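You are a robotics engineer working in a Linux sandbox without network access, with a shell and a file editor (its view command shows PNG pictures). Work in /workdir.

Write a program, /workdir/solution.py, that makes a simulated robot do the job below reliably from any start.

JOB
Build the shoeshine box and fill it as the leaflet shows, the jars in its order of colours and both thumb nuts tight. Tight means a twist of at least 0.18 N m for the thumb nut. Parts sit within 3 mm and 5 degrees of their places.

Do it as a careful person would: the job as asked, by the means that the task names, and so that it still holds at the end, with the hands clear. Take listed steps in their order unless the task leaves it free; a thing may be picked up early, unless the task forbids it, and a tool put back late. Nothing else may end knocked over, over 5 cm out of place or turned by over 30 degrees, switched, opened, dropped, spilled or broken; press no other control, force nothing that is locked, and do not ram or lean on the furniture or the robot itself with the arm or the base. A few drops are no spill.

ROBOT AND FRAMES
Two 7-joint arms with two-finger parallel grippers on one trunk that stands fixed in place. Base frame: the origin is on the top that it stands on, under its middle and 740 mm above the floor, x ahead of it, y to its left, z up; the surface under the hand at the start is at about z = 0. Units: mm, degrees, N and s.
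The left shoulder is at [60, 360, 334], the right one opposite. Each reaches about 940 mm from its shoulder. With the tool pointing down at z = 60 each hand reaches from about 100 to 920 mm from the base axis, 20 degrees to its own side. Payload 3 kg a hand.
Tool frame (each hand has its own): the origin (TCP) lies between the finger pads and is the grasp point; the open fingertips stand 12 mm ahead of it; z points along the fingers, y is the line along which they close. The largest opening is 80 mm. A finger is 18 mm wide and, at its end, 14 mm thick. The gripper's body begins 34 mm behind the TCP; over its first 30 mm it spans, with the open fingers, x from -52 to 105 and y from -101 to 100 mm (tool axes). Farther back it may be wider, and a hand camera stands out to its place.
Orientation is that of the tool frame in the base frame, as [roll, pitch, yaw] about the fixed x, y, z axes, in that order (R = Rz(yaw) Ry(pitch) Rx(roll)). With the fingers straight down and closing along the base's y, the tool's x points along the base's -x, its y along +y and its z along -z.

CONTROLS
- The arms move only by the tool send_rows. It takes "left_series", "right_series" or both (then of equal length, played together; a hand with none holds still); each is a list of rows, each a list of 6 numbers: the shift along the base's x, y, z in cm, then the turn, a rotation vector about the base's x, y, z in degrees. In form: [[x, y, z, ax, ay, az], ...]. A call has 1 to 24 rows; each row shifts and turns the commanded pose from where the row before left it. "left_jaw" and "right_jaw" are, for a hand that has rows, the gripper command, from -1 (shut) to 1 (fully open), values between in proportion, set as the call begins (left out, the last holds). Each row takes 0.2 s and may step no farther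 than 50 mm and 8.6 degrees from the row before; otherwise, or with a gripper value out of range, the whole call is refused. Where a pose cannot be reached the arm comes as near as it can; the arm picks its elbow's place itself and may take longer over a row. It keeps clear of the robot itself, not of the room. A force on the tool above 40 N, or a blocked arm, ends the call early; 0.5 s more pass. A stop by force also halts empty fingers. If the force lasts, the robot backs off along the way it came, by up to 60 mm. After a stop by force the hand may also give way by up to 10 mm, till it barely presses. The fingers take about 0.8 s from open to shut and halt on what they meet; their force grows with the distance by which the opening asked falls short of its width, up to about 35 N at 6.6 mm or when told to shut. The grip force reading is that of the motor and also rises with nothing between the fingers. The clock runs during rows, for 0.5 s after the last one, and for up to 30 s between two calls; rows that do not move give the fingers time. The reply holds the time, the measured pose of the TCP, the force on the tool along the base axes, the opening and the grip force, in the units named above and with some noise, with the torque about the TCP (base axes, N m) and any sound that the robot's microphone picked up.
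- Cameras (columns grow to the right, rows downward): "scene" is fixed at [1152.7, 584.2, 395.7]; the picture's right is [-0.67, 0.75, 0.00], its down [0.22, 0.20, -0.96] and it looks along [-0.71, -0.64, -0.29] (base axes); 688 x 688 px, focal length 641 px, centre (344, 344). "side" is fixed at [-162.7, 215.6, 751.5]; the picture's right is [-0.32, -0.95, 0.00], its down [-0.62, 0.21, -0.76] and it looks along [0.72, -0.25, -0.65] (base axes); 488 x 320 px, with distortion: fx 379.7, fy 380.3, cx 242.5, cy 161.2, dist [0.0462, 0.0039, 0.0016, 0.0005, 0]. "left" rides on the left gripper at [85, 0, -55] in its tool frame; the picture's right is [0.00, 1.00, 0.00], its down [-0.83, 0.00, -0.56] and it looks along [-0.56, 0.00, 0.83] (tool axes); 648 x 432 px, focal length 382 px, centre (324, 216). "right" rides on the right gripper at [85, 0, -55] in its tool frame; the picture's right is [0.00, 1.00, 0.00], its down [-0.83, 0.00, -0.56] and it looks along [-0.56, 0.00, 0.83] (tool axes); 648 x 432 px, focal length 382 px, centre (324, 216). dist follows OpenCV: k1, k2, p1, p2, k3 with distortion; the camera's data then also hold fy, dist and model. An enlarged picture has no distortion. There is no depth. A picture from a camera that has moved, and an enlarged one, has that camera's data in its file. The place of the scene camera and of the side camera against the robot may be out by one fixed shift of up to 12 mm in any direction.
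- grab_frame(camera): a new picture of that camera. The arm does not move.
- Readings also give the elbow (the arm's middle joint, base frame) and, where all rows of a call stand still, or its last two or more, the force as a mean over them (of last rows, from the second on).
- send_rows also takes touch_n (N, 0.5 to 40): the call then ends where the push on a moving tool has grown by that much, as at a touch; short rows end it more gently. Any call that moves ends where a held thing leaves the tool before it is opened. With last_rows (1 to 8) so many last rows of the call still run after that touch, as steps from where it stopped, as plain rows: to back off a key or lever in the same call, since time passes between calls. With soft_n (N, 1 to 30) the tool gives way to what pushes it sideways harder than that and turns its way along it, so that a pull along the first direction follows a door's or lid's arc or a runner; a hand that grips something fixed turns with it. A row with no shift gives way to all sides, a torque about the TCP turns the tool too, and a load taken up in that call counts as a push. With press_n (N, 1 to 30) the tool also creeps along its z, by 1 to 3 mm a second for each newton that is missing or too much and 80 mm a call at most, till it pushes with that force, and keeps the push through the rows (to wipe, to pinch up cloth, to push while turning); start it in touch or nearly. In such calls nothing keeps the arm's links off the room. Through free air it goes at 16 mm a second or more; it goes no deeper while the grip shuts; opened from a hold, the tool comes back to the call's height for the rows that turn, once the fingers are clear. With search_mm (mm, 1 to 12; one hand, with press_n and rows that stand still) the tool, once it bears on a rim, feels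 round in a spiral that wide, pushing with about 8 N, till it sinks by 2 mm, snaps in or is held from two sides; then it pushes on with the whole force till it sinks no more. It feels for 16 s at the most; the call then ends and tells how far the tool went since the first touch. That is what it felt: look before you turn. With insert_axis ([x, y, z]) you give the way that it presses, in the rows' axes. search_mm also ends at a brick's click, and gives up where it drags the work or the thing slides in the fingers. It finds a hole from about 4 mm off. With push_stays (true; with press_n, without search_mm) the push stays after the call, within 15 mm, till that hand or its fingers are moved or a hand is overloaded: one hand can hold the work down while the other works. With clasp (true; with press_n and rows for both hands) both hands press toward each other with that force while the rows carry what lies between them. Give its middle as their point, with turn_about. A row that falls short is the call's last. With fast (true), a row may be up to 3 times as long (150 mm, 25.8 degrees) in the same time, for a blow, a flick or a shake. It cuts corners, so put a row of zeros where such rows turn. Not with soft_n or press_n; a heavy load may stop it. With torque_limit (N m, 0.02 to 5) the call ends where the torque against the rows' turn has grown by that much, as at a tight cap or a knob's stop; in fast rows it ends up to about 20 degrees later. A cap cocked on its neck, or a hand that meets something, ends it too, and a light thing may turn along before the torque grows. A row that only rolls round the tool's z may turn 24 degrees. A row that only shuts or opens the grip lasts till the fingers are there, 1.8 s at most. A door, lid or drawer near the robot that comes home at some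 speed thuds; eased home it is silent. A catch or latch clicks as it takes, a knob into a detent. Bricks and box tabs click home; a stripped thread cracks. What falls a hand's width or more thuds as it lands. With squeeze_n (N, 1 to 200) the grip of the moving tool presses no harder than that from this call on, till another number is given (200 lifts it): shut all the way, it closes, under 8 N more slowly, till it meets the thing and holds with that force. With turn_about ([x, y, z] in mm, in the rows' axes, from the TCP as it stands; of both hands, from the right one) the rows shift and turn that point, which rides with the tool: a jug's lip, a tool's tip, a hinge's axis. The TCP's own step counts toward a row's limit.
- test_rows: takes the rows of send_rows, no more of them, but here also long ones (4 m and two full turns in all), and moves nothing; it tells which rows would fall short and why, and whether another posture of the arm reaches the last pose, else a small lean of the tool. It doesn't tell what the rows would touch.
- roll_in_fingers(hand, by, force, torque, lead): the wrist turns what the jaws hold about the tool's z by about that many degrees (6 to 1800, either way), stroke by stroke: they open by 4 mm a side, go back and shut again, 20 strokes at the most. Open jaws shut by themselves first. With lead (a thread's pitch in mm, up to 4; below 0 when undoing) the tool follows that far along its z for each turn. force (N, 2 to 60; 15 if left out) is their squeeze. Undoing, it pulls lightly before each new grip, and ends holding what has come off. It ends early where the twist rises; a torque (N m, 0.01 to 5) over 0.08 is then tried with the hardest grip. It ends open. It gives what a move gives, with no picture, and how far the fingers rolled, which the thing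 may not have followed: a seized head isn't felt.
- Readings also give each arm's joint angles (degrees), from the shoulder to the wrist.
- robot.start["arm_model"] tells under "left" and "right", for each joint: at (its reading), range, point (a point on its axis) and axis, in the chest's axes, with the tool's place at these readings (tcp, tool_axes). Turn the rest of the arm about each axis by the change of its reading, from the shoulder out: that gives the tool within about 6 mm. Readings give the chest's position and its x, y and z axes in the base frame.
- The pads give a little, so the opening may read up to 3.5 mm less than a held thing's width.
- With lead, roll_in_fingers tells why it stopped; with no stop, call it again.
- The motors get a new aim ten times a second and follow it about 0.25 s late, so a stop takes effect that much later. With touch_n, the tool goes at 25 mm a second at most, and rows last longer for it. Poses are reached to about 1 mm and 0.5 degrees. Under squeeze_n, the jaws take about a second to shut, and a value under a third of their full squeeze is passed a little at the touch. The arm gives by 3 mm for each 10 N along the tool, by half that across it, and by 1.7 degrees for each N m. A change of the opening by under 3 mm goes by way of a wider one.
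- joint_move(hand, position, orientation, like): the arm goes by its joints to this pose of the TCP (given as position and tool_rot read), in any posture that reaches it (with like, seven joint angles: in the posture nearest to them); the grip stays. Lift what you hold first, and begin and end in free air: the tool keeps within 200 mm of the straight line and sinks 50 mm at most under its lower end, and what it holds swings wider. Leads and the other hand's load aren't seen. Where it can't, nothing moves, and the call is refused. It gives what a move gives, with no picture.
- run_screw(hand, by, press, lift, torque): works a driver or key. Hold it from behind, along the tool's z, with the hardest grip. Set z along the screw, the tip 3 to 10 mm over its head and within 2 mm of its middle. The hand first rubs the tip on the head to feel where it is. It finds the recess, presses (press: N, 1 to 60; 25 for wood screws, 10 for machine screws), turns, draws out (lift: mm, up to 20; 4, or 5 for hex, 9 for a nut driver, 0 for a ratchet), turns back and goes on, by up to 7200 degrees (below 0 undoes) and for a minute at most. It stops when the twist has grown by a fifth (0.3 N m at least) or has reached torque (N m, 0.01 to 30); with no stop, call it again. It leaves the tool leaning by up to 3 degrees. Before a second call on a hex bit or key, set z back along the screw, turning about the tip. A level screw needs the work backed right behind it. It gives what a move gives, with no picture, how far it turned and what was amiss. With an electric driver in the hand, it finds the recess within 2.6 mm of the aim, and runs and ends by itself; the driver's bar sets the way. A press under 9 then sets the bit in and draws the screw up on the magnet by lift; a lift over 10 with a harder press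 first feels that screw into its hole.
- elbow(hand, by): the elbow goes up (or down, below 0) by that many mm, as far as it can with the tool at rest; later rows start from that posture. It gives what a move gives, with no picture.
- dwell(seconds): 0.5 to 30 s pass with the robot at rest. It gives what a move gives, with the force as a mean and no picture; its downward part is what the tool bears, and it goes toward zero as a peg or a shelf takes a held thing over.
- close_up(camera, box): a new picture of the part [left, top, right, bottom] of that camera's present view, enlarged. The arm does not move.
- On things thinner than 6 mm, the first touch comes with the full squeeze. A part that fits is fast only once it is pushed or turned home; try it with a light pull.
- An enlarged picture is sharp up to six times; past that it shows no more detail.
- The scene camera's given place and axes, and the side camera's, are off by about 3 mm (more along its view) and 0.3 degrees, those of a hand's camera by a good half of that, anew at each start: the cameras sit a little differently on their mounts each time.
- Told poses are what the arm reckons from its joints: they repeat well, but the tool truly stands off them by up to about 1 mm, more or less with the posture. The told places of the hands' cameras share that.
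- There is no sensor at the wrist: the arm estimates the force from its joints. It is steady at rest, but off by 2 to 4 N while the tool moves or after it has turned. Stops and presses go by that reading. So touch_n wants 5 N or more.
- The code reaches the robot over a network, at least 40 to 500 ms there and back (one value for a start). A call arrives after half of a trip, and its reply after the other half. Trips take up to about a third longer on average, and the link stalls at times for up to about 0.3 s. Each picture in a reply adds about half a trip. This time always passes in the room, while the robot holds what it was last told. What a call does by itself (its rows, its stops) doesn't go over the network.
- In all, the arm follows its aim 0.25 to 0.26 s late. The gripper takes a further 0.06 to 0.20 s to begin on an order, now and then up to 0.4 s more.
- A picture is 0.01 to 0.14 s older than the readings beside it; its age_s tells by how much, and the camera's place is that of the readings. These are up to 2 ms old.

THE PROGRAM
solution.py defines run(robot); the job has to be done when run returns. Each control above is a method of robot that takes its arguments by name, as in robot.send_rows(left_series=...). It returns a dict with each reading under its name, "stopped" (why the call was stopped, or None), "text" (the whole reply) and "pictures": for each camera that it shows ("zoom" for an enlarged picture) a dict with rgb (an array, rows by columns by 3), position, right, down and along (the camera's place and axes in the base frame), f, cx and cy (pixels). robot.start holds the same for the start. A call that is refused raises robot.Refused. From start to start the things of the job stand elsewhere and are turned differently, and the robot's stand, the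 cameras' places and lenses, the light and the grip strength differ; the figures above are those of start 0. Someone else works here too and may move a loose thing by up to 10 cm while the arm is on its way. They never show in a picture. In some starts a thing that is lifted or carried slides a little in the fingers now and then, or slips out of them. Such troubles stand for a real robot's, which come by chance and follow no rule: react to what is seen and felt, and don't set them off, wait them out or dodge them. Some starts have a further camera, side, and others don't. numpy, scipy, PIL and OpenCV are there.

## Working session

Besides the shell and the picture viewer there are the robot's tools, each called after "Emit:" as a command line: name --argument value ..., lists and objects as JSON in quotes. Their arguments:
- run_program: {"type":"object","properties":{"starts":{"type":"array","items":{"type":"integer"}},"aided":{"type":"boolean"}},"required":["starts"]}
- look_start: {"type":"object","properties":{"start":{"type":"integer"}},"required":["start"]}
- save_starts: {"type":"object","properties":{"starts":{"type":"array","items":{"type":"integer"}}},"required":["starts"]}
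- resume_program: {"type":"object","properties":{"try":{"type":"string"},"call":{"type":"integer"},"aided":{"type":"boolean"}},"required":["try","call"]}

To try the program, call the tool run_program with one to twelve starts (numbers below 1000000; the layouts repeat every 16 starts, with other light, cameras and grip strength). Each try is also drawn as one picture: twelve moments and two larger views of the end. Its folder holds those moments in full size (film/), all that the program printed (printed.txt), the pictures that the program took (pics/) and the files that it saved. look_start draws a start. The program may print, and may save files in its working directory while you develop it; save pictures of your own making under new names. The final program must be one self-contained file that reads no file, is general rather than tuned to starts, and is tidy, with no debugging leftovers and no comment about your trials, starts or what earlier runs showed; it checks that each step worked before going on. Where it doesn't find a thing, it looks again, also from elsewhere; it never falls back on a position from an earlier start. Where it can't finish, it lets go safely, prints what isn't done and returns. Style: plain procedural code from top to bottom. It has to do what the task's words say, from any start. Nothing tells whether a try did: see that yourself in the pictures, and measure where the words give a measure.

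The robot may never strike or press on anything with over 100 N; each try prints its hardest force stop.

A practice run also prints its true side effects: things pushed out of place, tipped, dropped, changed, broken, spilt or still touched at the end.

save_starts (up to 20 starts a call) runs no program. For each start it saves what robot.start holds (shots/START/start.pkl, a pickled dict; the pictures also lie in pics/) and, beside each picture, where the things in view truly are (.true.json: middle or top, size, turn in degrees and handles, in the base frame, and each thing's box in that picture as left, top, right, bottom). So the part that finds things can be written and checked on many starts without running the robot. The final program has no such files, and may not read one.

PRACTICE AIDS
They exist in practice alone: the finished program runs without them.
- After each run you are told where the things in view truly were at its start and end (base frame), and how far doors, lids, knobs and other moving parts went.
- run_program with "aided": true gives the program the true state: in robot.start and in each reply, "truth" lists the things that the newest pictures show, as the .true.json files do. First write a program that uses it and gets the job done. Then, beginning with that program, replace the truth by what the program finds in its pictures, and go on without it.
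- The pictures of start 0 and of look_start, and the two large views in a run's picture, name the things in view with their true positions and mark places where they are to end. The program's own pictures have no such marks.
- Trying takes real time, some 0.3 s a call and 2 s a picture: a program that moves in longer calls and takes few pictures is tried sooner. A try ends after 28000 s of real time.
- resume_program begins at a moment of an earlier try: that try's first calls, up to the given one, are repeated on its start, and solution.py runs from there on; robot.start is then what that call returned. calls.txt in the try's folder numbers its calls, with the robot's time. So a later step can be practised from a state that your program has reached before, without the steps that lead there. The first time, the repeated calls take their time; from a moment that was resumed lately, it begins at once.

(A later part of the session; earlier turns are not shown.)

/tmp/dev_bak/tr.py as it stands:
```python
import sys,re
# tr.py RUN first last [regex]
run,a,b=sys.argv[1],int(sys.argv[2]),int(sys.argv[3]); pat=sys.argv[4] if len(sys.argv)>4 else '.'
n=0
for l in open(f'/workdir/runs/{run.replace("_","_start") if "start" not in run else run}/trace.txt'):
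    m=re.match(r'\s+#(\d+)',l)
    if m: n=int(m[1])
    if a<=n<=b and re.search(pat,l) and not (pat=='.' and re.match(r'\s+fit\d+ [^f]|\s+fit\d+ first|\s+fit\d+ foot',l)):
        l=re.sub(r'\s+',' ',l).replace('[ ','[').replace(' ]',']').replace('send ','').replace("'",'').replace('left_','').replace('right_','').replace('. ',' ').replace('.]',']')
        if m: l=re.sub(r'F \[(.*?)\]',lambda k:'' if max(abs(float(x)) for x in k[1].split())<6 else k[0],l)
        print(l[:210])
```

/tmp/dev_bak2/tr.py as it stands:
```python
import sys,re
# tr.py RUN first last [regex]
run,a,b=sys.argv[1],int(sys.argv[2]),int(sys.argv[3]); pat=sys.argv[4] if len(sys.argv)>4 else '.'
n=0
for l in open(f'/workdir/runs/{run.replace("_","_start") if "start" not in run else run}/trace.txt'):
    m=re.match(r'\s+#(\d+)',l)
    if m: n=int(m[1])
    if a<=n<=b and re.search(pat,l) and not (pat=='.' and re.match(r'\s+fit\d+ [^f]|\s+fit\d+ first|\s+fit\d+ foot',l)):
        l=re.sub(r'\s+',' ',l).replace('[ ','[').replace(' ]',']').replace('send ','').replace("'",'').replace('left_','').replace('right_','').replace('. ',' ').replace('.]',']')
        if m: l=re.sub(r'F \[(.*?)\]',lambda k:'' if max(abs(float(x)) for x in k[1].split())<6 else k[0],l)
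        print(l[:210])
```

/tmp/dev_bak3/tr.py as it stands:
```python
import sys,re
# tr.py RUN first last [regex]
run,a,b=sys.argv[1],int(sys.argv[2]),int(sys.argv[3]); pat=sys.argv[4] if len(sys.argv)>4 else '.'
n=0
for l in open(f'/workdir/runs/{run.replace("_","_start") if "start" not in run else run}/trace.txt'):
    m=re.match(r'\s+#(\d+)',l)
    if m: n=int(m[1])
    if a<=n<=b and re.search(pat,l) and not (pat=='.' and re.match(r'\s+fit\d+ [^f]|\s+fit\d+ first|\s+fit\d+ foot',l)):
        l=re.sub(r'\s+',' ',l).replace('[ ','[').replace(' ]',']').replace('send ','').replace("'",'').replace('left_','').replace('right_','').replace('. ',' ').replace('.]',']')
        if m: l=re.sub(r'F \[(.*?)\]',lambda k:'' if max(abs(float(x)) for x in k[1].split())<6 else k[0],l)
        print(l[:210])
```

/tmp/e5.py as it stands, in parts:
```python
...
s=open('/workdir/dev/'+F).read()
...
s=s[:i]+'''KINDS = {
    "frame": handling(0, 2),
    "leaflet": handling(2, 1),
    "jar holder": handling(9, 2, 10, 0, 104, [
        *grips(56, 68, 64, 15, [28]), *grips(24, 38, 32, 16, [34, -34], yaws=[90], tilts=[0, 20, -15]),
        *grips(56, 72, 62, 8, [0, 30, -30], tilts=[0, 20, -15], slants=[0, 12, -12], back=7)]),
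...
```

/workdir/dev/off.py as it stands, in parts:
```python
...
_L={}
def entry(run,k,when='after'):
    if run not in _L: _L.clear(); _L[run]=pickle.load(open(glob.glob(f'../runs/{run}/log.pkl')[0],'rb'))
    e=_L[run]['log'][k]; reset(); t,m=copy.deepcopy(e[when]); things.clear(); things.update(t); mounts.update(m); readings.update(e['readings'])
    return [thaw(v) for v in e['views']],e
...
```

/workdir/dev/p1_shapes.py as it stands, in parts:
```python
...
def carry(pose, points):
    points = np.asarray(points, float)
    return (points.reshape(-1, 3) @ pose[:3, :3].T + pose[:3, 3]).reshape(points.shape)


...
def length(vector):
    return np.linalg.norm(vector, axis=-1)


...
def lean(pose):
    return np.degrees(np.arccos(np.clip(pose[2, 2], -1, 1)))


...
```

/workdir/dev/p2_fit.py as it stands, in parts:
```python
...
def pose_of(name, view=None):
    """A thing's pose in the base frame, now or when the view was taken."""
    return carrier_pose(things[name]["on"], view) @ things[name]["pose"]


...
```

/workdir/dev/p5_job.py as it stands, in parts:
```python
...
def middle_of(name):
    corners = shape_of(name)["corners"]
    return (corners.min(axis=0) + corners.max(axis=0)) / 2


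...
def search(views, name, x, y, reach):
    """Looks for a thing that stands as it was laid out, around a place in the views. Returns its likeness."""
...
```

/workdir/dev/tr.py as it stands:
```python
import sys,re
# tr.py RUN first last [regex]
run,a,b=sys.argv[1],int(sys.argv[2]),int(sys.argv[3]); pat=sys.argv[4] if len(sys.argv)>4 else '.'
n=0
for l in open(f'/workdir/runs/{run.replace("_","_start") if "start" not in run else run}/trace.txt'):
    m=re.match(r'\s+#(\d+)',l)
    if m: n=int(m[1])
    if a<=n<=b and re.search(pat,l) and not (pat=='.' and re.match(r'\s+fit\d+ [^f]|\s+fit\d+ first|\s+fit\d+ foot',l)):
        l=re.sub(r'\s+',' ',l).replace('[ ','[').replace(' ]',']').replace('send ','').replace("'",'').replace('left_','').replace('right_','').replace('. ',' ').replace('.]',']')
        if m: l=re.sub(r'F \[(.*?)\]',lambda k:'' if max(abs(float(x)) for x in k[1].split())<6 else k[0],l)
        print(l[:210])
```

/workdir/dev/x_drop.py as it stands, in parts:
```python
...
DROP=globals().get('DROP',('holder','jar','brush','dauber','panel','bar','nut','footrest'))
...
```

View /workdir/runs/025_start1/film.png

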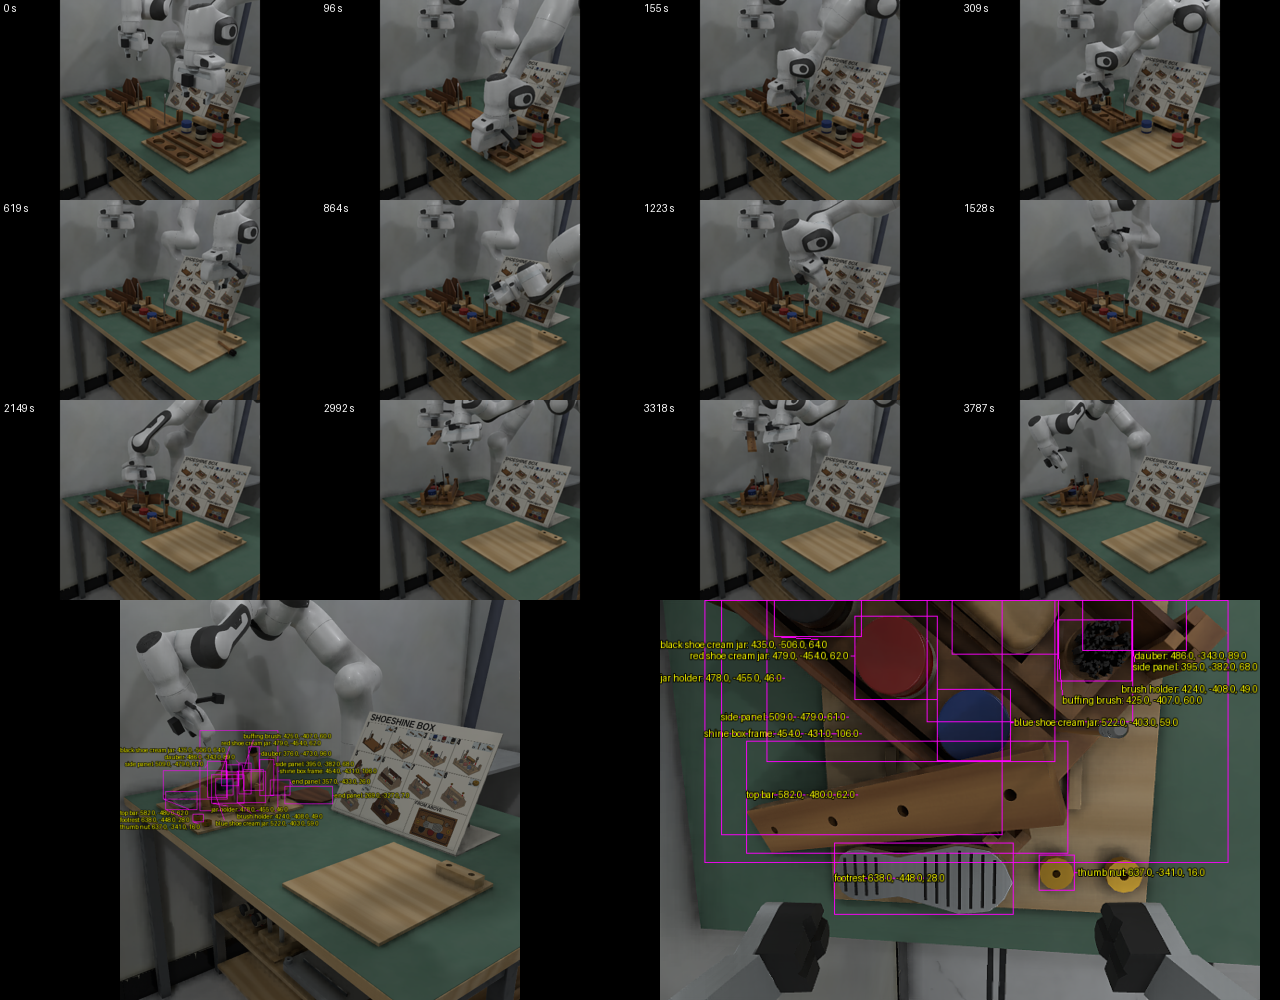

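```bash
cd /workdir/dev; cat > ev.sh <<'EOF'
python3 tr.py $1 $2 $3 '==|DROP|TRUE|RESULT|> (plan|take|put|locate|inspect|set_d)|stopped|exceed' | uniq | cut -c1-130 | awk '!/TRUE/{print;next} $0!=p{print;p=$0}' | tr '\n' ';' | sed 's/;==/\n==/g; s/first //g; s/second //g; s/right,//g; s/left,//g; s/([a-z ]*)=/=/g; s/ > / /g; s/\.0//g; s/np\.//g; s/True_*/T/g; s/False_*/F/g; s/ in [0-9.]*s//g; s/ ;/;/g'; echo
EOF
sh ev.sh 025_3 380 1230; sh ev.sh 025_4 280 1040
```

```text
 put=T; inspect=(T, T)[-2.1 -0.4 -0.7 -0.2 0.3 1];RESULT [red jar, 260, T] 
== blue jar after call 390; plan left grip 1; take=T;DROP blue jar at [472.7 123.3 220.8]; put=F; TRUE [([469, 135, 33], -90, 0)]; locate=T; plan left grip 7 via home; take=F; locate=T; plan left grip 7 via home; take=F; locate=T; plan left grip 7 via home; take=F; locate=T; plan left grip 7 via home; take=F; locate=T; plan left grip 7 via home; take=F; locate=T; plan left grip 7 via home; take=F; locate=T; plan left grip 7 via home; take=F; locate=T;RESULT [blue jar, 405, F] 
== brush after call 603; plan left grip 10; take=T;DROP brush at [427 -58.2 146.5]; put=F; TRUE [([464, -14, 50], 97, 84)]; locate=T; plan left grip 13; #639 1358s l7 [485.7 -11.5 88.9] [112.9 -0.5 -82.9]  w 55.9 E191 stops so far: 1, the hardest at 40 N stopped in row 7 (left hand; #641 1361s l11 {touch_n: 10} [486.1 -11.6 88.8] [112.9 0.1 -82.7]  w 55.9 E191 stops so far: 1, the hardest at 40 N stopped in ro; take=F; locate=T; plan left grip 22; #665 1450s l7 [485.5 -11.8 89.1] [-112.7 -0.8 96.7] F [5.7 -1.6 12] w 55.9 E177 stops so far: 2, the hardest at 40 N stopped in r; #667 1452s l11 {touch_n: 10} [485.6 -11.9 88.4] [-113.3 -0.5 96.8]  w 55.9 E177 stops so far: 2, the hardest at 40 N stopped in r; take=F; TRUE [([463, -14, 50], 97, 84)]; locate=T;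 plan left grip 16; #690 1540s l7 [490.2 -29.8 77] [119.6 0.3 -83.2] F [-5.9 1.6 -9.3] w 55.9 E129 stops so far: 3, the hardest at 40 N stopped in ro; #692 1543s l9 {touch_n: 10} [491.3 -30 78.4] [118.6 0.3 -83]  w 55.9 E132 stops so far: 3, the hardest at 40 N stopped in row 3 (; take=F; locate=T; plan left grip 28; #716 1636s l7 [484.2 -32.2 91.5] [-110.8 0.5 96.7] F [3.6 0 13.3] w 55.9 E167 stops so far: 4, the hardest at 40 N stopped in row; #718 1638s l12 {touch_n: 10} [484.7 -32.1 91.3] [-110.9 0.7 96.6]  w 55.9 E168 stops so far: 4, the hardest at 40 N stopped in ro; take=F; TRUE [([459, -14, 50], 93, 84)]; locate=T; plan left grip 24; #741 1730s l7 [483.8 8.6 80.5] [-118.6 -7.6 80.1]  w 55.9 E147 stops so far: 5, the hardest at 40 N stopped in row 7 (left hand):; #743 1733s l10 {touch_n: 10} [484.9 7.7 81.4] [-117.9 -7.4 79.8]  w 55.9 E149 stops so far: 5, the hardest at 40 N stopped in row; take=F; locate=T; plan left grip 18; #768 1828s l7 [475.5 7.7 149.2] [110.2 -3.6 -72.9]  w 55.9 E431 stops so far: 6, the hardest at 40 N stopped in row 5 (left hand); #770 1830s l23 {touch_n: 10} [475.5 7.7 149] [110.4 -3.6 -72.8]  w 55.9 E431 stops so far: 6, the hardest at 40 N stopped in row; take=F; locate=T; plan left grip 28; #795 1925s l7 [478 -33.9 105.4] [-110.4 0.9 92.9] F [0.3 -3 10] w 55.9 E290 stops so far: 7, the hardest at 40 N stopped in row 7; #797 1928s l14 {touch_n: 10} [479 -33.7 100.7] [-110.7 0.9 92.9]  w 55.9 E289 stops so far: 7, the hardest at 40 N stopped in row; take=F; TRUE [([458, -15, 50], 93, 84)]; locate=T;RESULT [brush, 617, F] 
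== dauber after call 815; plan left grip 0; take=T;DROP dauber at [429.3 -151.9 226.7]; put=F; TRUE [([385, 272, 61], -90, 0), ([397, -129, 33], 58, 114)]; locate=T; plan left grip 1 via home; take=T; #880 2158s l24 {touch_n: 10} [384.9 320.5 109.7] [180 55 105.4]  w 23.5 E662 stops so far: 7, the hardest at 40 N stopped in row; #883 2167s l10 {touch_n: 10} [384.8 320.6 109.2] [179.6 54.9 105.4]  w 23.5 E661 stops so far: 7, the hardest at 40 N stopped in; #886 2176s l10 {touch_n: 10} [384.7 320.7 108.3] [179.8 54.9 105.3]  w 23.2 E660 stops so far: 7, the hardest at 40 N stopped in; set_down=None; TRUE [([385, 270, 61], -90, 3), ([439, 362, 16], -141, 78)]; locate=T; plan left grip 5; take=T; put=T; inspect=(T, T)[1 -0.5 0.8 0.2 -0.6 15.8];RESULT [dauber, 830, T] 
== dauber after call 929; plan left grip 0; take=T;DROP dauber at [442 2.3 181.6]; put=F; TRUE [([299, -117, 10], -117, 85), ([430, -168, 66], 163, 0)]; locate=T; plan left grip 15; #967 2361s l14 {touch_n: 10} [271.1 -100.3 19.4] [-177.7 19.5 150.3]  w 41.6 E123 stops so far: 7, the hardest at 40 N stopped in; take=F; locate=T; plan left grip 4; take=T; put=F; set_down=None; TRUE [([454, 95, 18], 46, 86), ([430, -168, 66], 163, 0)]; locate=T; plan left grip 4; #1098 2641s l6 [479 69.6 146.5] [-179.2 -42.9 136.2]  w 42.1 E140 stops so far: 8, the hardest at 40 N stopped in row 5 (left han; #1100 2644s l24 {touch_n: 10} [478.8 69.1 146.3] [-179.3 -42.8 136.2]  w 42.1 E139 stops so far: 8, the hardest at 40 N stopped i; take=F; locate=T; plan left grip 4; #1123 2702s l6 [470.6 61.6 151.3] [161.2 -40.9 150.1]  w 42.1 E111 stops so far: 9, the hardest at 40 N stopped in row 5 (left ha; #1125 2704s l24 {touch_n: 10} [470.4 61.6 151.3] [161.1 -40.9 150.2]  w 42.1 E111 stops so far: 9, the hardest at 40 N stopped in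; take=F; locate=T; plan left grip 2; #1148 2764s l6 [484.4 80.3 114.9] [-163.9 -21.4 129.6]  w 42.1 E138 stops so far: 10, the hardest at 40 N stopped in row 6 (left; #1150 2766s l23 {touch_n: 10} [484.2 81 113.1] [-164 -21.3 129.6]  w 42.1 E137 stops so far: 10, the hardest at 40 N stopped in r; take=F; locate=T; plan left grip 15; #1174 2826s l6 [468.1 62.6 136] [-163.8 22 -37]  w 42.1 E178 stops so far: 11, the hardest at 52 N stopped in row 5 (left hand):; #1176 2828s l24 {touch_n: 10} [468.1 62.5 135.8] [-163.6 21.7 -36.7]  w 42.1 E178 stops so far: 11, the hardest at 52 N stopped i; take=F; locate=T; plan left grip 15; #1201 2891s l6 [485.2 80.3 120.7] [163.6 21.6 -47.7]  w 42.1 E210 stops so far: 12, the hardest at 52 N stopped in row 6 (left ha; #1203 2894s l24 {touch_n: 10} [485.6 80.1 119.2] [163.2 21.1 -48.1]  w 42.1 E212 stops so far: 12, the hardest at 52 N stopped in; take=F; locate=T;RESULT [dauber, 944, F] 
== end panel after call 1222; plan right grip 0;
 put=T; inspect=(T, T)[-0.8 -0.5 -0.2 -0.4 0.4 -0.3];RESULT [red jar, 225, T] 
== blue jar after call 291; plan left grip 1; take=T;DROP blue jar at [467.8 133 221.3]; put=F; TRUE [([466, 134, 33], -90, 0)]; locate=T; plan left grip 6 via home; take=T; #334 514s l24 [465.6 133.3 98.2] [-158 -32.6 -179]  w 0 E106 stopped in row 7 (left hand): the held thing left the tool; the co; #335 518s l24 {touch_n: 10} [466.2 132.9 67.4] [-158.1 -32.7 -179]  w 0 E100 stopped in row 17 (left hand) touch; #338 526s l16 {touch_n: 10} [467.1 133.7 66] [-158.1 -32.7 -178.8]  w 0 E101 stopped in row 4 (left hand) touch; #341 534s l15 {touch_n: 10} [466.4 133.9 64.2] [-158.1 -32.8 -179.2]  w 0 E101 stopped in row 4 (left hand) touch; set_down=None; TRUE [([423, 185, 32], 83, 90)]; locate=T; plan left grip 10 via home; take=T;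 #374 598s l9 {touch_n: 10} [469.7 128.9 35] [179.9 5.2 102.4]  w 45.2 E312 stopped in row 9 (left hand) touch; #377 607s l5 {touch_n: 10} [469 129.4 33.5] [179.8 4.5 102.2]  w 45.2 E310 stopped in row 5 (left hand) touch; set_down=None; TRUE [([469, 131, 32], -168, 90)]; locate=T; plan left grip 12 via home; take=T; #409 664s l3 {touch_n: 10} [469.1 129.6 33.3] [-179.7 -15.1 102.2]  w 45.2 E328 stopped in row 3 (left hand) touch; set_down=None; locate=T; plan left grip 12 via home; take=T; #441 722s l3 {touch_n: 10} [469.2 129.8 32.5] [-179.9 -15.5 102.4]  w 45.2 E335 stopped in row 3 (left hand) touch; set_down=None; TRUE [([468, 132, 32], -168, 90)]; locate=T; plan left grip 12 via home; take=T; #473 778s l3 {touch_n: 10} [468.9 129.1 32.3] [-179.7 -15.4 102]  w 45.2 E346 stopped in row 3 (left hand) touch; set_down=None; TRUE [([468, 131, 32], -168, 90)]; locate=T; plan left grip 12 via home; take=T; #503 829s l2 [469.8 128.5 69.3] [-179.5 -15.6 102.2]  w 0 E363 stopped in row 1 (left hand): the held thing left the tool; the; #504 830s l18 {touch_n: 10} [470.8 128.6 68.7] [-179.5 -15.6 102.2]  w 0 E363 stopped in row 3 (left hand) touch; #507 838s l18 {touch_n: 10} [470.9 128.6 68.6] [-179.4 -15.5 102]  w 0 E362 stopped in row 3 (left hand) touch; #510 846s l18 {touch_n: 10} [470.7 129.2 68.6] [-179.5 -15.6 102.1]  w 0 E360 stopped in row 3 (left hand) touch; set_down=None; TRUE [([450, 127, 32], -170, 90)]; locate=T; plan left grip 12 via home; take=T; #542 905s l3 {touch_n: 10} [469.9 130.1 33.2] [-180 -15.6 102.4]  w 45.2 E365 stopped in row 3 (left hand) touch; set_down=None; TRUE [([469, 132, 32], -168, 90)]; locate=T;RESULT [blue jar, 306, F] 
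== brush after call 560; plan left grip 0; take=T;DROP brush at [378.4 144.6 160.5]; put=F; TRUE [([374, 155, 29], 83, 0)]; locate=T; plan left grip 0; take=T; put=T; inspect=(T, T)[-0.5 0.3 -1.6 0.9 0.4 -0.2];RESULT [brush, 574, T] 
== dauber after call 618; plan left grip 0; take=T;DROP dauber at [426.4 -23.7 227.3]; put=F; TRUE [([385, 272, 61], -90, 0), ([337, -97, 10], -109, 85)]; locate=T; plan left grip 3; #657 1143s l14 {touch_n: 10} [372.3 -90.6 41.6] [-175.6 -30.3 -175.4]  w 41.5 E252 stopped in row 10 (left hand) touch; take=F; locate=T; plan left grip 15; #682 1198s l13 {touch_n: 10} [372.3 -96.3 37] [-172.1 18.7 10.3]  w 41.5 E297 stopped in row 11 (left hand) touch; take=F; locate=T; plan left grip 2; #707 1252s l14 {touch_n: 10} [371.2 -89.5 33.3] [-172.6 -22.1 -176.1]  w 41.5 E250 stopped in row 12 (left hand) touch; take=F; locate=T; plan left grip 15; #732 1306s l14 {touch_n: 10} [371.4 -91.4 34.9] [176 19.1 5.8]  w 41.5 E331 stopped in row 12 (left hand) touch; take=F; locate=T; plan left grip 2; #758 1360s l14 {touch_n: 10} [372.1 -95.4 32.1] [171.3 -20.6 -168.8]  w 41.5 E228 stopped in row 13 (left hand) touch; take=F; locate=T; plan left grip 15; #783 1415s l14 {touch_n: 10} [377.6 -88.5 45.2] [175 21.5 4.6]  w 41.5 E340 stopped in row 8 (left hand) touch; take=F; locate=T; plan left grip 4; #809 1469s l13 {touch_n: 10} [372.5 -89.4 52.5] [-174.1 -39.2 -176.5]  w 41.5 E264 stopped in row 5 (left hand) touch; take=F; locate=T;RESULT [dauber, 634, F] 
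== dauber after call 827; plan left grip 0; take=T;DROP dauber at [418.4 117.2 181.7]; put=F; TRUE [([451, 97, 21], -179, 84), ([337, -97, 10], -109, 85)]; locate=T; plan left grip 3; #863 1577s l6 [468.7 68.3 127.9] [-177.6 -30.6 114.6]  w 41.5 E315 stops so far: 1, the hardest at 71 N stopped in row 6 (left ha; #865 1579s l24 {touch_n: 10} [468.8 68.1 127.9] [-177.7 -30.4 114.6]  w 41.5 E315 stops so far: 1, the hardest at 71 N stopped in; take=F; TRUE [([451, 96, 21], -179, 84), ([337, -97, 10], -109, 85)]; locate=T; plan left grip 5; #888 1631s l6 [465.2 63.9 151] [178.3 -49.3 117.5]  w 41.5 E271 stops so far: 2, the hardest at 71 N stopped in row 5 (left hand); #890 1633s l24 {touch_n: 10} [465.2 64.3 150.7] [178.2 -49 117.5]  w 41.5 E272 stops so far: 2, the hardest at 71 N stopped in ro; take=F; locate=T; plan left grip 2; #913 1683s l6 [467.7 66.4 129.7] [-177.1 -20.1 115]  w 41.5 E319 stops so far: 3, the hardest at 71 N stopped in row 5 (left hand; #915 1686s l24 {touch_n: 10} [467.3 65.3 113.6] [-177.2 -20.4 115]  w 41.5 E316 stops so far: 3, the hardest at 71 N stopped in r; take=F; TRUE [([450, 97, 21], -179, 84), ([337, -97, 10], -109, 85)]; locate=T; plan left grip 14; #939 1742s l6 [468.6 67.9 129] [175 29.7 -66.8]  w 41.5 E373 stops so far: 4, the hardest at 71 N stopped in row 5 (left hand): t; #941 1743s l24 {touch_n: 10} [468.6 67.8 128.8] [175 29.5 -66.8]  w 41.5 E373 stops so far: 4, the hardest at 71 N stopped in row; take=F; locate=T; plan left grip 5; #965 1795s l6 [469.8 66 150.6] [-172.8 -49.4 109.9]  w 41.5 E256 stops so far: 5, the hardest at 71 N stopped in row 5 (left hand; #967 1797s l24 {touch_n: 10} [469.8 66.2 150.2] [-172.8 -49 109.9]  w 41.5 E257 stops so far: 5, the hardest at 71 N stopped in r; take=F; locate=T; plan left grip 15; #991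 1852s l6 [466.2 68.3 99.8] [-179.7 20 -64.1]  w 41.5 E327 stops so far: 6, the hardest at 71 N stopped in row 6 (left hand):; #993 1853s l19 {touch_n: 10} [467 68.7 99.3] [-179.7 19.9 -64.1]  w 41.5 E327 stops so far: 6, the hardest at 71 N stopped in row; take=F; TRUE [([451, 97, 21], -179, 84), ([337, -97, 10], -109, 85)]; locate=T; plan left grip 2; #1017 1904s l6 [468 67.5 130] [-176.3 -20 114.3]  w 41.5 E293 stops so far: 7, the hardest at 71 N stopped in row 5 (left hand):; #1019 1906s l24 {touch_n: 10} [468.3 67.3 129.7] [-176.1 -19.9 114.2]  w 41.5 E293 stops so far: 7, the hardest at 71 N stopped i; take=F; locate=T;RESULT [dauber, 842, F] 
== end panel after call 1037; plan right grip 0;
```

```bash
cd /workdir/dev; python3 - <<'EOF'
import glob,re
for f in sorted(glob.glob('../runs/0*/trace.txt')):
    if '025' in f: continue
    name=None; tg=None; prev=None; zg=None
    for l in open(f):
        if l.startswith('=='): name=l[3:].split(' after')[0]
        m=re.match(r'\s+#(\d+) (\d+)s send \w+\s+(\{.*?\})?\s*\[(.*?)\]',l)
        if m:
            p=[float(x) for x in m[4].split()]
            if m[3] and 'jaw\': -1' in m[3]: tg=int(m[2]); zg=p; ng=int(m[1])
            if 'left the tool' in l: print(f[8:-10],name,'call',m[1],'+%d calls'%(int(m[1])-ng),'dt',int(m[2])-tg,'moved',[round(a-b) for a,b in zip(p,zg)])
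EOF
python3 tr.py 025_3 405 450 'best|TRUE|plan' ; python3 tr.py 025_4 306 330 'best|TRUE|plan'
```

```text
014_start19 blue jar call 142 +1 calls dt 2 moved [-1, 0, 30]
014_start20 brush holder call 77 +5 calls dt 12 moved [-102, -305, 114]
014_start20 second end panel call 326 +2 calls dt 4 moved [-1, 0, 167]
014_start26 brush holder call 75 +2 calls dt 5 moved [-2, -4, 181]
014_start26 brush holder call 94 +5 calls dt 12 moved [-88, -304, 114]
016_start32 second side panel call 377 +38 calls dt 69 moved [78, 307, 77]
017_start45 jar holder call 65 +5 calls dt 14 moved [-103, -300, 29]
017_start48 brush call 190 +2 calls dt 4 moved [0, -2, 120]
024_start49 brush holder call 89 +2 calls dt 3 moved [1, 0, 29]
024_start52 brush holder call 100 +2 calls dt 5 moved [-30, -46, 181]
024_start53 black jar call 113 +2 calls dt 5 moved [0, -1, 177]
 TRUE [([469.0, 135.0, 33.0], -90.0, 0)] 
 best142 blue jar on None L=0.60 d[8.1 11.6 -179.9 0.1 -0.3 -46.9] at [467 135 8] lean 0 
 best143 blue jar on None L=0.59 d[-0.5 0.4 59 117.5 132.4 -0.5] at [466 135 68] lean 177 
 best144 blue jar on None L=0.59 d[0.2 -0.1 0.3 -0.1 -0.3 0.3] at [466 135 68] lean 177 
 TRUE [([469.0, 135.0, 33.0], -90.0, 0)] 
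 best145 blue jar on None L=0.60 d[-0.4 0.6 -0.4 0.7 0.8 -1.8] at [467 135 68] lean 178 
 best146 blue jar on None L=0.60 d[-0 -0 -0.4 -0.1 0 2.5] at [467 135 68] lean 178 
 > plan left grip 7 via home in 7.5s 
 best147 blue jar on None L=0.92 d[-0.1 -0.7 5.3 -1.4 -0.6 3.2] at [466 136 63] lean 177 
 best148 blue jar on None L=0.00 d[0 0 0 -0 -0 0] at [466 136 63] lean 177 
 TRUE [([469.0, 135.0, 33.0], -90.0, 0)] 
 best149 blue jar on None L=0.59 d[-0.2 -2.3 55.7 -174.7 -26.4 -1.3] at [467 135 8] lean 0 
 best150 blue jar on None L=0.61 d[-0.8 1 57.2 150.2 -96.1 5.5] at [466 136 66] lean 176 
 best151 blue jar on None L=0.61 d[0.1 -0.1 0.3 -0.1 -0.1 -0.1] at [466 136 66] lean 176 
 TRUE [([469.0, 135.0, 33.0], -90.0, 0)] 
 best152 blue jar on None L=0.62 d[0.5 -0.2 -1 0 -1 0.3] at [466 135 67] lean 177 
 best153 blue jar on None L=0.62 d[0 -0 -0.1 0 -0.1 3] at [466 135 67] lean 177 
 > plan left grip 7 via home in 7.8s 
 TRUE [([466.0, 134.0, 33.0], -90.0, 0)] 
 best122 blue jar on None L=0.55 d[1.7 2.9 -179.9 0.1 -0 -59.7] at [466 135 8] lean 0 
 best123 blue jar on None L=0.61 d[-0.7 1.1 57.1 82.1 157 -2.6] at [465 135 66] lean 177 
 best124 blue jar on None L=0.59 d[0.1 0.1 0.3 0.1 -0.2 2.1] at [465 136 66] lean 177 
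 TRUE [([466.0, 134.0, 33.0], -90.0, 0)] 
 best125 blue jar on None L=0.58 d[0.2 -0.4 0.9 -0.2 -0 4.3] at [465 135 65] lean 177 
 best126 blue jar on None L=0.58 d[0.1 0 0.1 -0 -0.1 2.5] at [465 135 65] lean 176 
 > plan left grip 6 via home in 7.2s 
 best127 blue jar on None L=0.84 d[-0.8 -0.3 5 -0.6 1.3 -1.2] at [464 135 60] lean 176 
 best128 blue jar on None L=0.74 d[0.3 0.5 -0 -0 -0 0.3] at [465 135 60] lean 176 
```

```bash
cd /workdir/dev; python3 tr.py 025_1 828 866 | cut -c1-170 | grep -v "fit[0-9]"; sh ev.sh 025_3 1380 1600 | cut -c1-2500;  sh ev.sh 025_4 1100 1660 | cut -c1-2500
```

```text
 #828 1918s r6 [488.8 -233.7 338.8] [170.4 -41.9 -174.3]  w 79.5 E-144 
 #829 1920s r5 {jaw: 1.0} [428.4 -181.1 339] [-172.2 -26 176.1]  w 79.5 E-86 
 #830 1922s r6 [427.8 -181 218.5] [-172.2 -26 176.1]  w 79.5 E-65 
 TRUE [([500.0, -403.0, 34.0], 90.0, 0), ([421.0, -208.0, 63.0], 90.0, 19)] 
 best337 first side panel on None L=0.61 d[0.2 0.2 -0.3 0.1 -0.1 0] at [425 -202 38] lean 18 
 best338 first side panel on None L=0.60 d[0 -0 -0 0 0 0] at [425 -202 38] lean 19 
 > locate(first side panel)=True 
 > plan right grip 2 in 1.0s 
 #833 1952s r5 [428.3 -181 323.2] [-172.2 -25.9 176.1]  w 79.5 E-83 
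 #834 1956s r15 {jaw: -0.35} [376.1 -249.6 323] [-167.7 14.2 -90.4]  w 25.8 E-149 
 #836 1957s r2 [405.9 -251.1 323.5] [-168.1 14.2 -90]  w 25.8 E-145 
 #837 1959s r8 [405.6 -252.2 116.9] [-168.2 14.3 -90.4]  w 25.8 E-131 
 best339 first side panel on None L=0.37 d[1.9 1.1 -1.8 0.3 0.2 0.2] at [426 -203 36] lean 19 
 > take(right,first side panel)=False 
 #840 1963s r8 [405.6 -252.1 344.7] [-168.2 14.2 -90.4]  w 25.8 E-146 
 #841 1966s r15 {jaw: 1.0} [510.6 -243.2 346.2] [170.8 -41.9 -174.3]  w 79.8 E-147 
 #842 1967s r1 [510.1 -241.9 316.1] [170.6 -41.9 -174.1]  w 79.8 E-138 
 #845 1968s r1 [510.7 -242 341.6] [170.7 -41.7 -174.2]  w 79.8 E-146 
 #846 1970s r6 {jaw: 1.0} [419.5 -163.5 342.1] [-172.1 -26 175.9]  w 79.8 E-76 
 #847 1971s r1 [420 -162.6 325.6] [-172.5 -26 176.5]  w 79.8 E-73 
 TRUE [([500.0, -403.0, 34.0], 90.0, 0), ([421.0, -208.0, 63.0], 90.0, 19)] 
 best340 first side panel on None L=0.30 d[17.8 -12.2 -19.8 -22.7 18.5 176.7] at [419 -215 10] lean 0 
 best341 first side panel on None L=0.60 d[13.9 -5.6 29 -11.6 -14.8 0.7] at [425 -201 38] lean 19 
 best342 first side panel on None L=0.60 d[0 -0.1 0.2 -0.1 -0 0] at [425 -201 38] lean 19 
 #850 2002s r1 [420.1 -162.9 340.7] [-172.5 -26 176.4]  w 79.8 E-77 
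 #851 2004s r5 {jaw: 1.0} [488.7 -233.3 341.3] [170.5 -41.9 -173.9]  w 79.8 E-139 
 #852 2005s r6 [488.7 -233.9 206.8] [170.9 -41.8 -174.7]  w 79.8 E-110 
 #855 2008s r6 [488.9 -234.1 339.1] [171 -41.7 -174.7]  w 79.8 E-136 
 #856 2009s r5 {jaw: 1.0} [428.2 -181.3 338.3] [-172.7 -26.2 176.2]  w 79.8 E-79 
 #857 2011s r5 [428.5 -180.7 217.8] [-171.9 -26.1 175.8]  w 79.8 E-58 
 TRUE [([500.0, -403.0, 34.0], 90.0, 0), ([421.0, -208.0, 63.0], 90.0, 19)] 
 best343 first side panel on None L=0.58 d[-0.4 -0.2 -0.5 -0 0.5 0.1] at [425 -202 38] lean 19 
 best344 first side panel on None L=0.58 d[0 0 -0 0 0 0] at [425 -202 38] lean 18 
 > locate(first side panel)=True 
 > plan right grip 2 in 1.1s 
 #860 2043s r5 [428.5 -180.9 323.9] [-172 -26 175.9]  w 79.8 E-76 
 #861 2046s r15 {jaw: -0.35} [376.5 -249.5 321.8] [-167.8 14.2 -89.9]  w 25.5 E-145 
 #863 2048s r2 [405.6 -250.8 321.7] [-168.1 14 -90.4]  w 25.5 E-139 
 #864 2050s r8 [406.3 -251.5 116.1] [-167.9 14.1 -90.5]  w 25.5 E-124 
 best345 first side panel on None L=0.36 d[0.6 0.7 -1.8 0.1 -0.9 0.1] at [426 -202 36] lean 18 
 > take(right,first side panel)=False 
 take=T;DROP side panel at [440.4 -380.2 220.5]; put=F; TRUE [([502, -403, 34], 90, 8), ([476, -385, 32], 90, 71)]; locate=T; plan right grip 0; #1409 3362s r20 {touch_n: 10} [506.7 -467.7 57.3] [-166.9 -9.5 -92.2]  w 24.2 E-389 stops so far: 12, the hardest at 52 N stopped; take=F; TRUE [([502, -403, 34], 90, 8), ([476, -385, 32], 90, 72)]; locate=T; plan right grip 1; #1434 3459s r19 {touch_n: 10} [508.2 -456.1 55.6] [-169.7 -4 -89.5]  w 26.5 E-446 stops so far: 12, the hardest at 52 N stopped i; take=F; TRUE [([502, -403, 34], 90, 9), ([476, -385, 32], 90, 72)]; locate=T; plan right grip 3; #1459 3556s r15 {touch_n: 10} [509.6 -396.8 55.3] [-177.3 -18 -90.1]  w 26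 E-506 stops so far: 12, the hardest at 52 N stopped; take=F; TRUE [([502, -403, 35], 90, 8), ([476, -385, 32], 90, 72)]; locate=T; plan right grip 6; take=T; #1495 3676s r7 {touch_n: 10} [401.1 -38.8 112.1] [-180 1.2 -94.6]  w 5.3 E-176 stops so far: 12, the hardest at 52 N stopped in r; put=T; inspect=(T, T)[0 0 -0.7 -0.1 -0.8 -179.9];RESULT [side panel, 1386, T] 
== side panel after call 1512; plan right grip 0; take=F; TRUE [([397, -80, 39], 85, 0), ([487, -384, 26], 90, 90)]; locate=T; plan right grip 10; take=F; locate=T; plan right grip 18; take=F; locate=T; plan right grip 13;
DROP end panel at [424.6 -312 284.2]; put=F; TRUE [([479, 42, 75], 0, 0), ([445, -291, 52], 100, 55)]; locate=T; plan right grip 5 via home; #1143 2174s r11 {touch_n: 10} [484.7 -280.6 82.9] [146 -10 -80.1]  w 29.9 E-293 stops so far: 7, the hardest at 71 N stopped in r; take=F; TRUE [([479, 42, 75], 0, 0), ([444, -292, 52], 100, 56)]; locate=T; plan right grip 5 via home; #1185 2312s r10 {touch_n: 10} [485.1 -281.8 83.1] [145.1 -9.8 -80.3]  w 29.3 E-281 stops so far: 7, the hardest at 71 N stopped i; take=F; TRUE [([479, 42, 75], 0, 0), ([443, -292, 51], 99, 56)]; locate=T; plan right grip 6 via home; #1227 2453s r10 {touch_n: 10} [486.6 -281.3 82.9] [145.1 1.8 -88.9]  w 29.9 E-272 stops so far: 7, the hardest at 71 N stopped in; take=F; TRUE [([479, 42, 75], 0, 0), ([441, -293, 50], 98, 57)]; locate=T; plan right grip 0; #1264 2598s r12 {jaw: -0.4} [483.2 -292.4 218.5] [-146.2 29.5 -4.8]  w 24.1 E-581 the right forearm leant on something, up to 135; #1266 2601s r14 [484.5 -294.1 217.9] [-140.4 26.8 8.5]  w 24.1 E-581 the right forearm leant on something, up to 57 N hardest pre; #1268 2604s r24 {touch_n: 10} [485.7 -298.2 193.1] [-134.8 22.7 22.7]  w 24.1 E-583 the right forearm leant on something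, up to 1; take=F; locate=T; plan right grip 6 via home; #1311 2746s r10 {touch_n: 10} [486.6 -283.7 82.4] [144.4 1.7 -90.5]  w 29.6 E-204 hardest press of base, trunk or arm so far: 134; take=F; TRUE [([479, 42, 75], 0, 0), ([438, -294, 50], 97, 58)]; locate=T; plan right grip 0; take=F; #1358 2891s r24 {jaw: 1} [490.4 -305.5 315] [-124.6 6.8 60.5]  w 80 E-618 the right forearm leant on something, up to 44 N ha; #1362 2893s r24 {jaw: 1} [488 -302.5 325.2] [-124.7 8 58.8]  w 80 E-619 the right forearm leant on something, up to 22 N hard; TRUE [([479, 42, 75], 0, 0), ([436, -294, 49], 96, 59)]; #1365 2923s r24 {jaw: 1} [488 -301.5 324.8] [-125 8.7 57.9]  w 80 E-619 the right forearm leant on something, up to 27 N hard; #1368 2924s r24 {jaw: 1} [487.2 -299.3 324.1] [-125.1 9 57.3]  w 80 E-620 the right forearm leant on something, up to 31 N ha; #1371 2945s r24 {jaw: 1} [486.6 -285.5 323.6] [-125.4 9.5 56.7]  w 80 E-617 the right forearm leant on something, up to 27 N; #1375 2950s r24 {jaw: 1} [483.4 -268.2 327] [-125.9 11.9 52.7]  w 80 E-616 the right forearm leant on something, up to 61 N h; #1378 2977s r24 {jaw: 1} [480.9 -264.6 326.8] [-127.2 14.8 48.4]  w 80 E-619 the right forearm leant on something, up to 44 N; #1381 2979s r24 {jaw: 1} [480.9 -251.5 326.5] [-
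== side panel after call 1440; plan right grip 0; take=T;DROP side panel at [436.5 -253.1 220]; put=F; TRUE [([410, -284, 48], 64, 52), ([457, -403, 34], 90, 8)]; locate=T; plan right grip 8; take=F; TRUE [([414, -290, 46], 68, 63), ([457, -403, 34], 90, 8)]; locate=T; plan right grip 11; take=F; TRUE [([400, -308, 45], 62, 69), ([457, -403, 34], 90, 8)]; locate=T; plan right grip 11; #1537 3555s r6 [453 -282.3 86.5] [130.8 -3.6 -102.4]  w 22.3 E-479 hardest press of base, trunk or arm so far: 134 N stops so far; take=F; TRUE [([400, -309, 35], 61, 81), ([454, -403, 34], 90, 0)]; locate=F;RESULT [side panel, 1454, F] 
== side panel after call 1648; plan right grip 0; take=T;
```

```bash
cd /workdir/dev; grep -B3 "take(right,top bar)=True" ../runs/025_start1/trace.txt | grep "#" | sed 's/  */ /g' | cut -c1-170; python3 - <<'EOF'
import glob,re,collections
import numpy as np
D=collections.defaultdict(list); E=[]
for f in sorted(glob.glob('../runs/0*/trace.txt')):
    if '025' in f: continue
    F=[]
    for l in open(f):
        m=re.search(r'F \[(.*?)\]',l)
        if m: F.append(float(m[1].split()[2]))
        m=re.search(r' E(-?\d+)',l)
        if m: E.append(int(m[1]))
        m=re.search(r'take\(\w+,(?:first |second )?(.*)\)=True',l)
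        if m: D[m[1]].append(F[-1])
for k,v in D.items(): print(k,len(v),np.percentile(v,[0,50,100]))
print(np.percentile(E,[0,.1,1,99,99.9,100]))
EOF
```

```text
 #1068 2630s send r2 {'right_jaw': -1.0} [ 559.5 -424.3 31.3] [180. -0.2 -90. ] F [0.4 1.1 0. ] w 43.5 E-249
 #1069 2631s send r6 [ 559.1 -424. 61.2] [180. -0.2 -90.1] F [ 0.3 -0.3 -3.2] w 43.5 E-253
 #1092 2666s send r2 {'right_jaw': -1.0} [ 560. -424. 31.] [-179.9 -0.4 -90.2] F [-0.2 0.8 0. ] w 43.5 E-514
 #1093 2668s send r6 [ 559.8 -424.2 60.6] [-179.9 -0.5 -90.3] F [ 0.6 -0.8 -2.1] w 43.5 E-509
 #1140 2744s send r2 {'right_jaw': -1.0} [ 481. -110.1 159.6] [-176.5 -0.7 -91.4] F [1.2 0.1 0. ] w 43.5 E-151
 #1141 2746s send r6 [ 480.3 -110.1 189.4] [-176.6 -0.7 -91.4] F [ 1.3 -0.5 -3.7] w 43.5 E-163
 #1203 2897s send r2 {'right_jaw': -1.0} [ 478.9 -110.2 74.8] [-167.4 -0.7 -91.6] F [-0.7 -0.1 0.3] w 43.8 E-142
 #1204 2899s send r6 [ 479.3 -110.6 100.5] [-167.7 -0.9 -91.5] F [ -0.5 -0.1 -17.2] w 43.8 E-155
jar holder 44 [-4.7 -1.8 -0.1]
brush holder 46 [-3.7 -1.6  0.6]
black jar 42 [-4.9 -2.2  0.4]
red jar 41 [-3.9 -2.  -0.4]
blue jar 41 [-3.7 -2.   0.3]
brush 56 [-4.  -1.8  1.5]
dauber 69 [-4.6 -1.2  1.8]
end panel 67 [-4.1 -1.6  0.8]
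side panel 62 [-4.9 -1.4  1.3]
top bar 30 [-5.1  -2.25  0.3 ]
nut 54 [-4.  -1.2  0.6]
footrest 27 [-5.1 -2.3 -0.2]
[-503.    -473.337 -424.74   367.     390.     408.   ]
```

```bash
cd /workdir/dev; export OMP_NUM_THREADS=1 OPENBLAS_NUM_THREADS=1; cat > t_loc.py <<'EOF'
exec(open('off.py').read())
import re
for run in sys.argv[1:]:
    entry(run,20); log=_L[run]['log']; seq=[]; seen=set()
    for l in open(f'../runs/{run}/trace.txt'):
        m=re.match(r'\s+best(\d+) .* L=([\d.]+)',l)
        if m: seq.append((int(m[1]),m[2]))
        if '> put' in l or '> take' in l or '> inspect' in l: seq=[]
        if '> locate' in l and seq:
            V,e=entry(run,seq[-1][0]); n=e['name']; T=V[0].get('truth')
            if not T or n=='frame': continue
            c=carry(pose_of(n),middle_of(n)); t=min(T,key=lambda t:length(c-t['centre']))
            key=(n,tuple(np.round(c/8)),tuple(np.round(np.array(t['centre'])/8)))
            if key in seen: continue
            seen.add(key)
            print(run[-1],seq[-1][0],n[-10:],'T' if 'True' in l else 'F',' '.join(s[1][1:] for s in seq[-5:]),f'err {length(c-t["centre"]):.0f} lean {lean(pose_of(n)):.0f}/{t["tilt"]} z {t["centre"][2]:.0f}')
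EOF
python3 t_loc.py 025_start1 025_start2 025_start3 025_start4 | paste - - | column -t -s$'\t'
```

```text
bash: column: command not found
```

```bash
cd /workdir/dev; export OMP_NUM_THREADS=1 OPENBLAS_NUM_THREADS=1; python3 t_loc.py 025_start1 025_start2 025_start3 025_start4 > /tmp/loc.txt; grep -vE "T \.[6-9][0-9] err [0-4] lean 0/0" /tmp/loc.txt; wc -l /tmp/loc.txt
```

```text
1 131 brush T .17 .87 .87 .87 .87 err 1 lean 0/0 z 90
1 156 rst dauber T .14 .63 .63 .64 .64 err 1 lean 90/90 z 15
1 181 ond dauber T .52 .82 .82 .79 .79 err 1 lean 86/85 z 19
1 300  end panel F .25 .27 .28 .23 .23 err 157 lean 16/0 z 70
1 331  end panel F .15 .30 .31 .24 .23 err 152 lean 18/94 z 25
1 338 side panel T .32 .63 .63 .61 .60 err 2 lean 19/19 z 63
1 394 side panel T .54 .53 .54 .52 .51 err 2 lean 1/0 z 34
1 478 top bar T .25 .76 .76 .74 .74 err 2 lean 7/8 z 66
1 532 top bar T .24 .73 .73 .64 .64 err 1 lean 27/153 z 62
2 29 jar holder T .52 .76 .76 .76 .76 err 0 lean 17/18 z 25
2 136 brush T .39 .77 .79 .80 .80 err 1 lean 36/36 z 60
2 161 rst dauber T .50 .58 .54 .50 .50 err 4 lean 3/0 z 61
2 186 ond dauber T .54 .53 .55 .52 .52 err 5 lean 3/0 z 61
2 221  end panel T .22 .37 .41 .57 .57 err 1 lean 14/14 z 113
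2 254  end panel T .22 .38 .42 .42 .44 err 3 lean 71/66 z 50
2 270  end panel T .15 .38 .47 .60 .60 err 2 lean 68/68 z 46
2 289  end panel T .24 .46 .42 .39 .39 err 21 lean 21/0 z 75
2 310  end panel T .32 .43 .42 .41 .41 err 24 lean 20/0 z 75
2 321  end panel T .23 .41 .41 .38 .39 err 25 lean 21/0 z 75
2 332  end panel T .29 .45 .44 .38 .37 err 26 lean 20/0 z 75
2 343  end panel T .28 .43 .43 .41 .40 err 25 lean 21/0 z 75
2 354  end panel T .29 .42 .42 .38 .39 err 24 lean 21/0 z 75
2 360 side panel T .40 .43 .44 .37 .37 err 2 lean 8/8 z 34
2 367 side panel T .36 .56 .56 .51 .51 err 2 lean 19/19 z 78
2 392 side panel T .59 .60 .60 .55 .55 err 1 lean 1/0 z 48
2 440 top bar T .24 .64 .63 .60 .61 err 1 lean 5/5 z 131
2 499 top bar T .27 .35 .39 .36 .38 err 11 lean 11/5 z 131
3 50 ush holder T .27 .72 .72 .73 .73 err 2 lean 10/9 z 54
3 94 red jar T .57 .58 .58 .55 .55 err 2 lean 2/0 z 33
3 101 red jar T .19 .46 .47 .42 .42 err 2 lean 90/90 z 23
3 114 red jar T .21 .63 .63 .55 .53 err 2 lean 91/91 z 32
3 146 blue jar T .60 .59 .59 .60 .60 err 12 lean 178/0 z 33
3 153 blue jar T .59 .61 .61 .62 .62 err 10 lean 177/0 z 33
3 202 brush T .33 .80 .81 .64 .65 err 2 lean 80/84 z 50
3 226 brush T .36 .66 .67 .65 .65 err 2 lean 73/84 z 50
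3 244 brush T .35 .79 .77 .76 .75 err 3 lean 82/84 z 50
3 256 rst dauber T .18 .60 .61 .51 .51 err 1 lean 116/114 z 33
3 263 rst dauber T .09 .78 .80 .74 .75 err 3 lean 80/78 z 16
3 288 ond dauber T .12 .86 .88 .75 .75 err 2 lean 87/85 z 10
3 389 ond dauber T .41 .61 .64 .61 .61 err 2 lean 88/86 z 18
3 413 ond dauber T .26 .57 .56 .52 .52 err 3 lean 87/86 z 18
3 508 side panel T .29 .46 .45 .44 .44 err 10 lean 14/8 z 34
3 558 side panel T .21 .58 .60 .59 .59 err 1 lean 88/90 z 26
3 613 side panel T .33 .41 .40 .40 .38 err 76 lean 9/90 z 26
4 95 red jar T .55 .59 .59 .55 .56 err 4 lean 180/0 z 33
4 101 red jar T .56 .58 .56 .57 .56 err 2 lean 0/0 z 33
4 126 blue jar T .55 .61 .59 .58 .58 err 8 lean 176/0 z 33
4 133 blue jar T .23 .83 .85 .78 .78 err 0 lean 90/90 z 32
4 140 blue jar T .26 .82 .82 .78 .79 err 0 lean 90/90 z 32
4 154 blue jar T .29 .76 .76 .75 .74 err 1 lean 90/90 z 32
4 161 blue jar T .27 .79 .79 .77 .77 err 1 lean 90/90 z 32
4 168 blue jar T .29 .80 .80 .76 .76 err 1 lean 90/90 z 32
4 175 blue jar T .26 .80 .79 .77 .77 err 1 lean 90/90 z 32
4 182 brush T .57 .57 .57 .54 .54 err 2 lean 4/0 z 29
4 207 rst dauber T .27 .72 .72 .73 .71 err 1 lean 85/85 z 10
4 256 ond dauber T .27 .67 .68 .66 .66 err 1 lean 85/84 z 21
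4 331  end panel T .22 .69 .69 .70 .70 err 1 lean 55/55 z 52
4 342  end panel T .22 .65 .64 .65 .65 err 1 lean 55/56 z 52
4 353  end panel T .23 .67 .67 .67 .67 err 1 lean 56/56 z 51
4 364  end panel T .23 .66 .67 .64 .64 err 1 lean 57/57 z 50
4 397  end panel T .22 .32 .31 .42 .49 err 332 lean 58/59 z 49
4 413  end panel T .13 .58 .58 .58 .58 err 2 lean 59/59 z 49
4 420 side panel T .42 .55 .55 .51 .51 err 1 lean 52/52 z 48
4 426 side panel T .30 .52 .52 .52 .53 err 1 lean 63/63 z 46
4 437 side panel T .32 .57 .58 .49 .49 err 1 lean 70/69 z 45
4 471 side panel F .29 .30 .31 .30 .30 err 30 lean 8/81 z 35
4 478 side panel T .34 .71 .71 .69 .69 err 2 lean 18/18 z 71
4 535 top bar T .31 .87 .87 .64 .64 err 1 lean 5/5 z 130
4 568 top bar T .39 .25 .27 err 63 lean 27/5 z 130
91 /tmp/loc.txt
```

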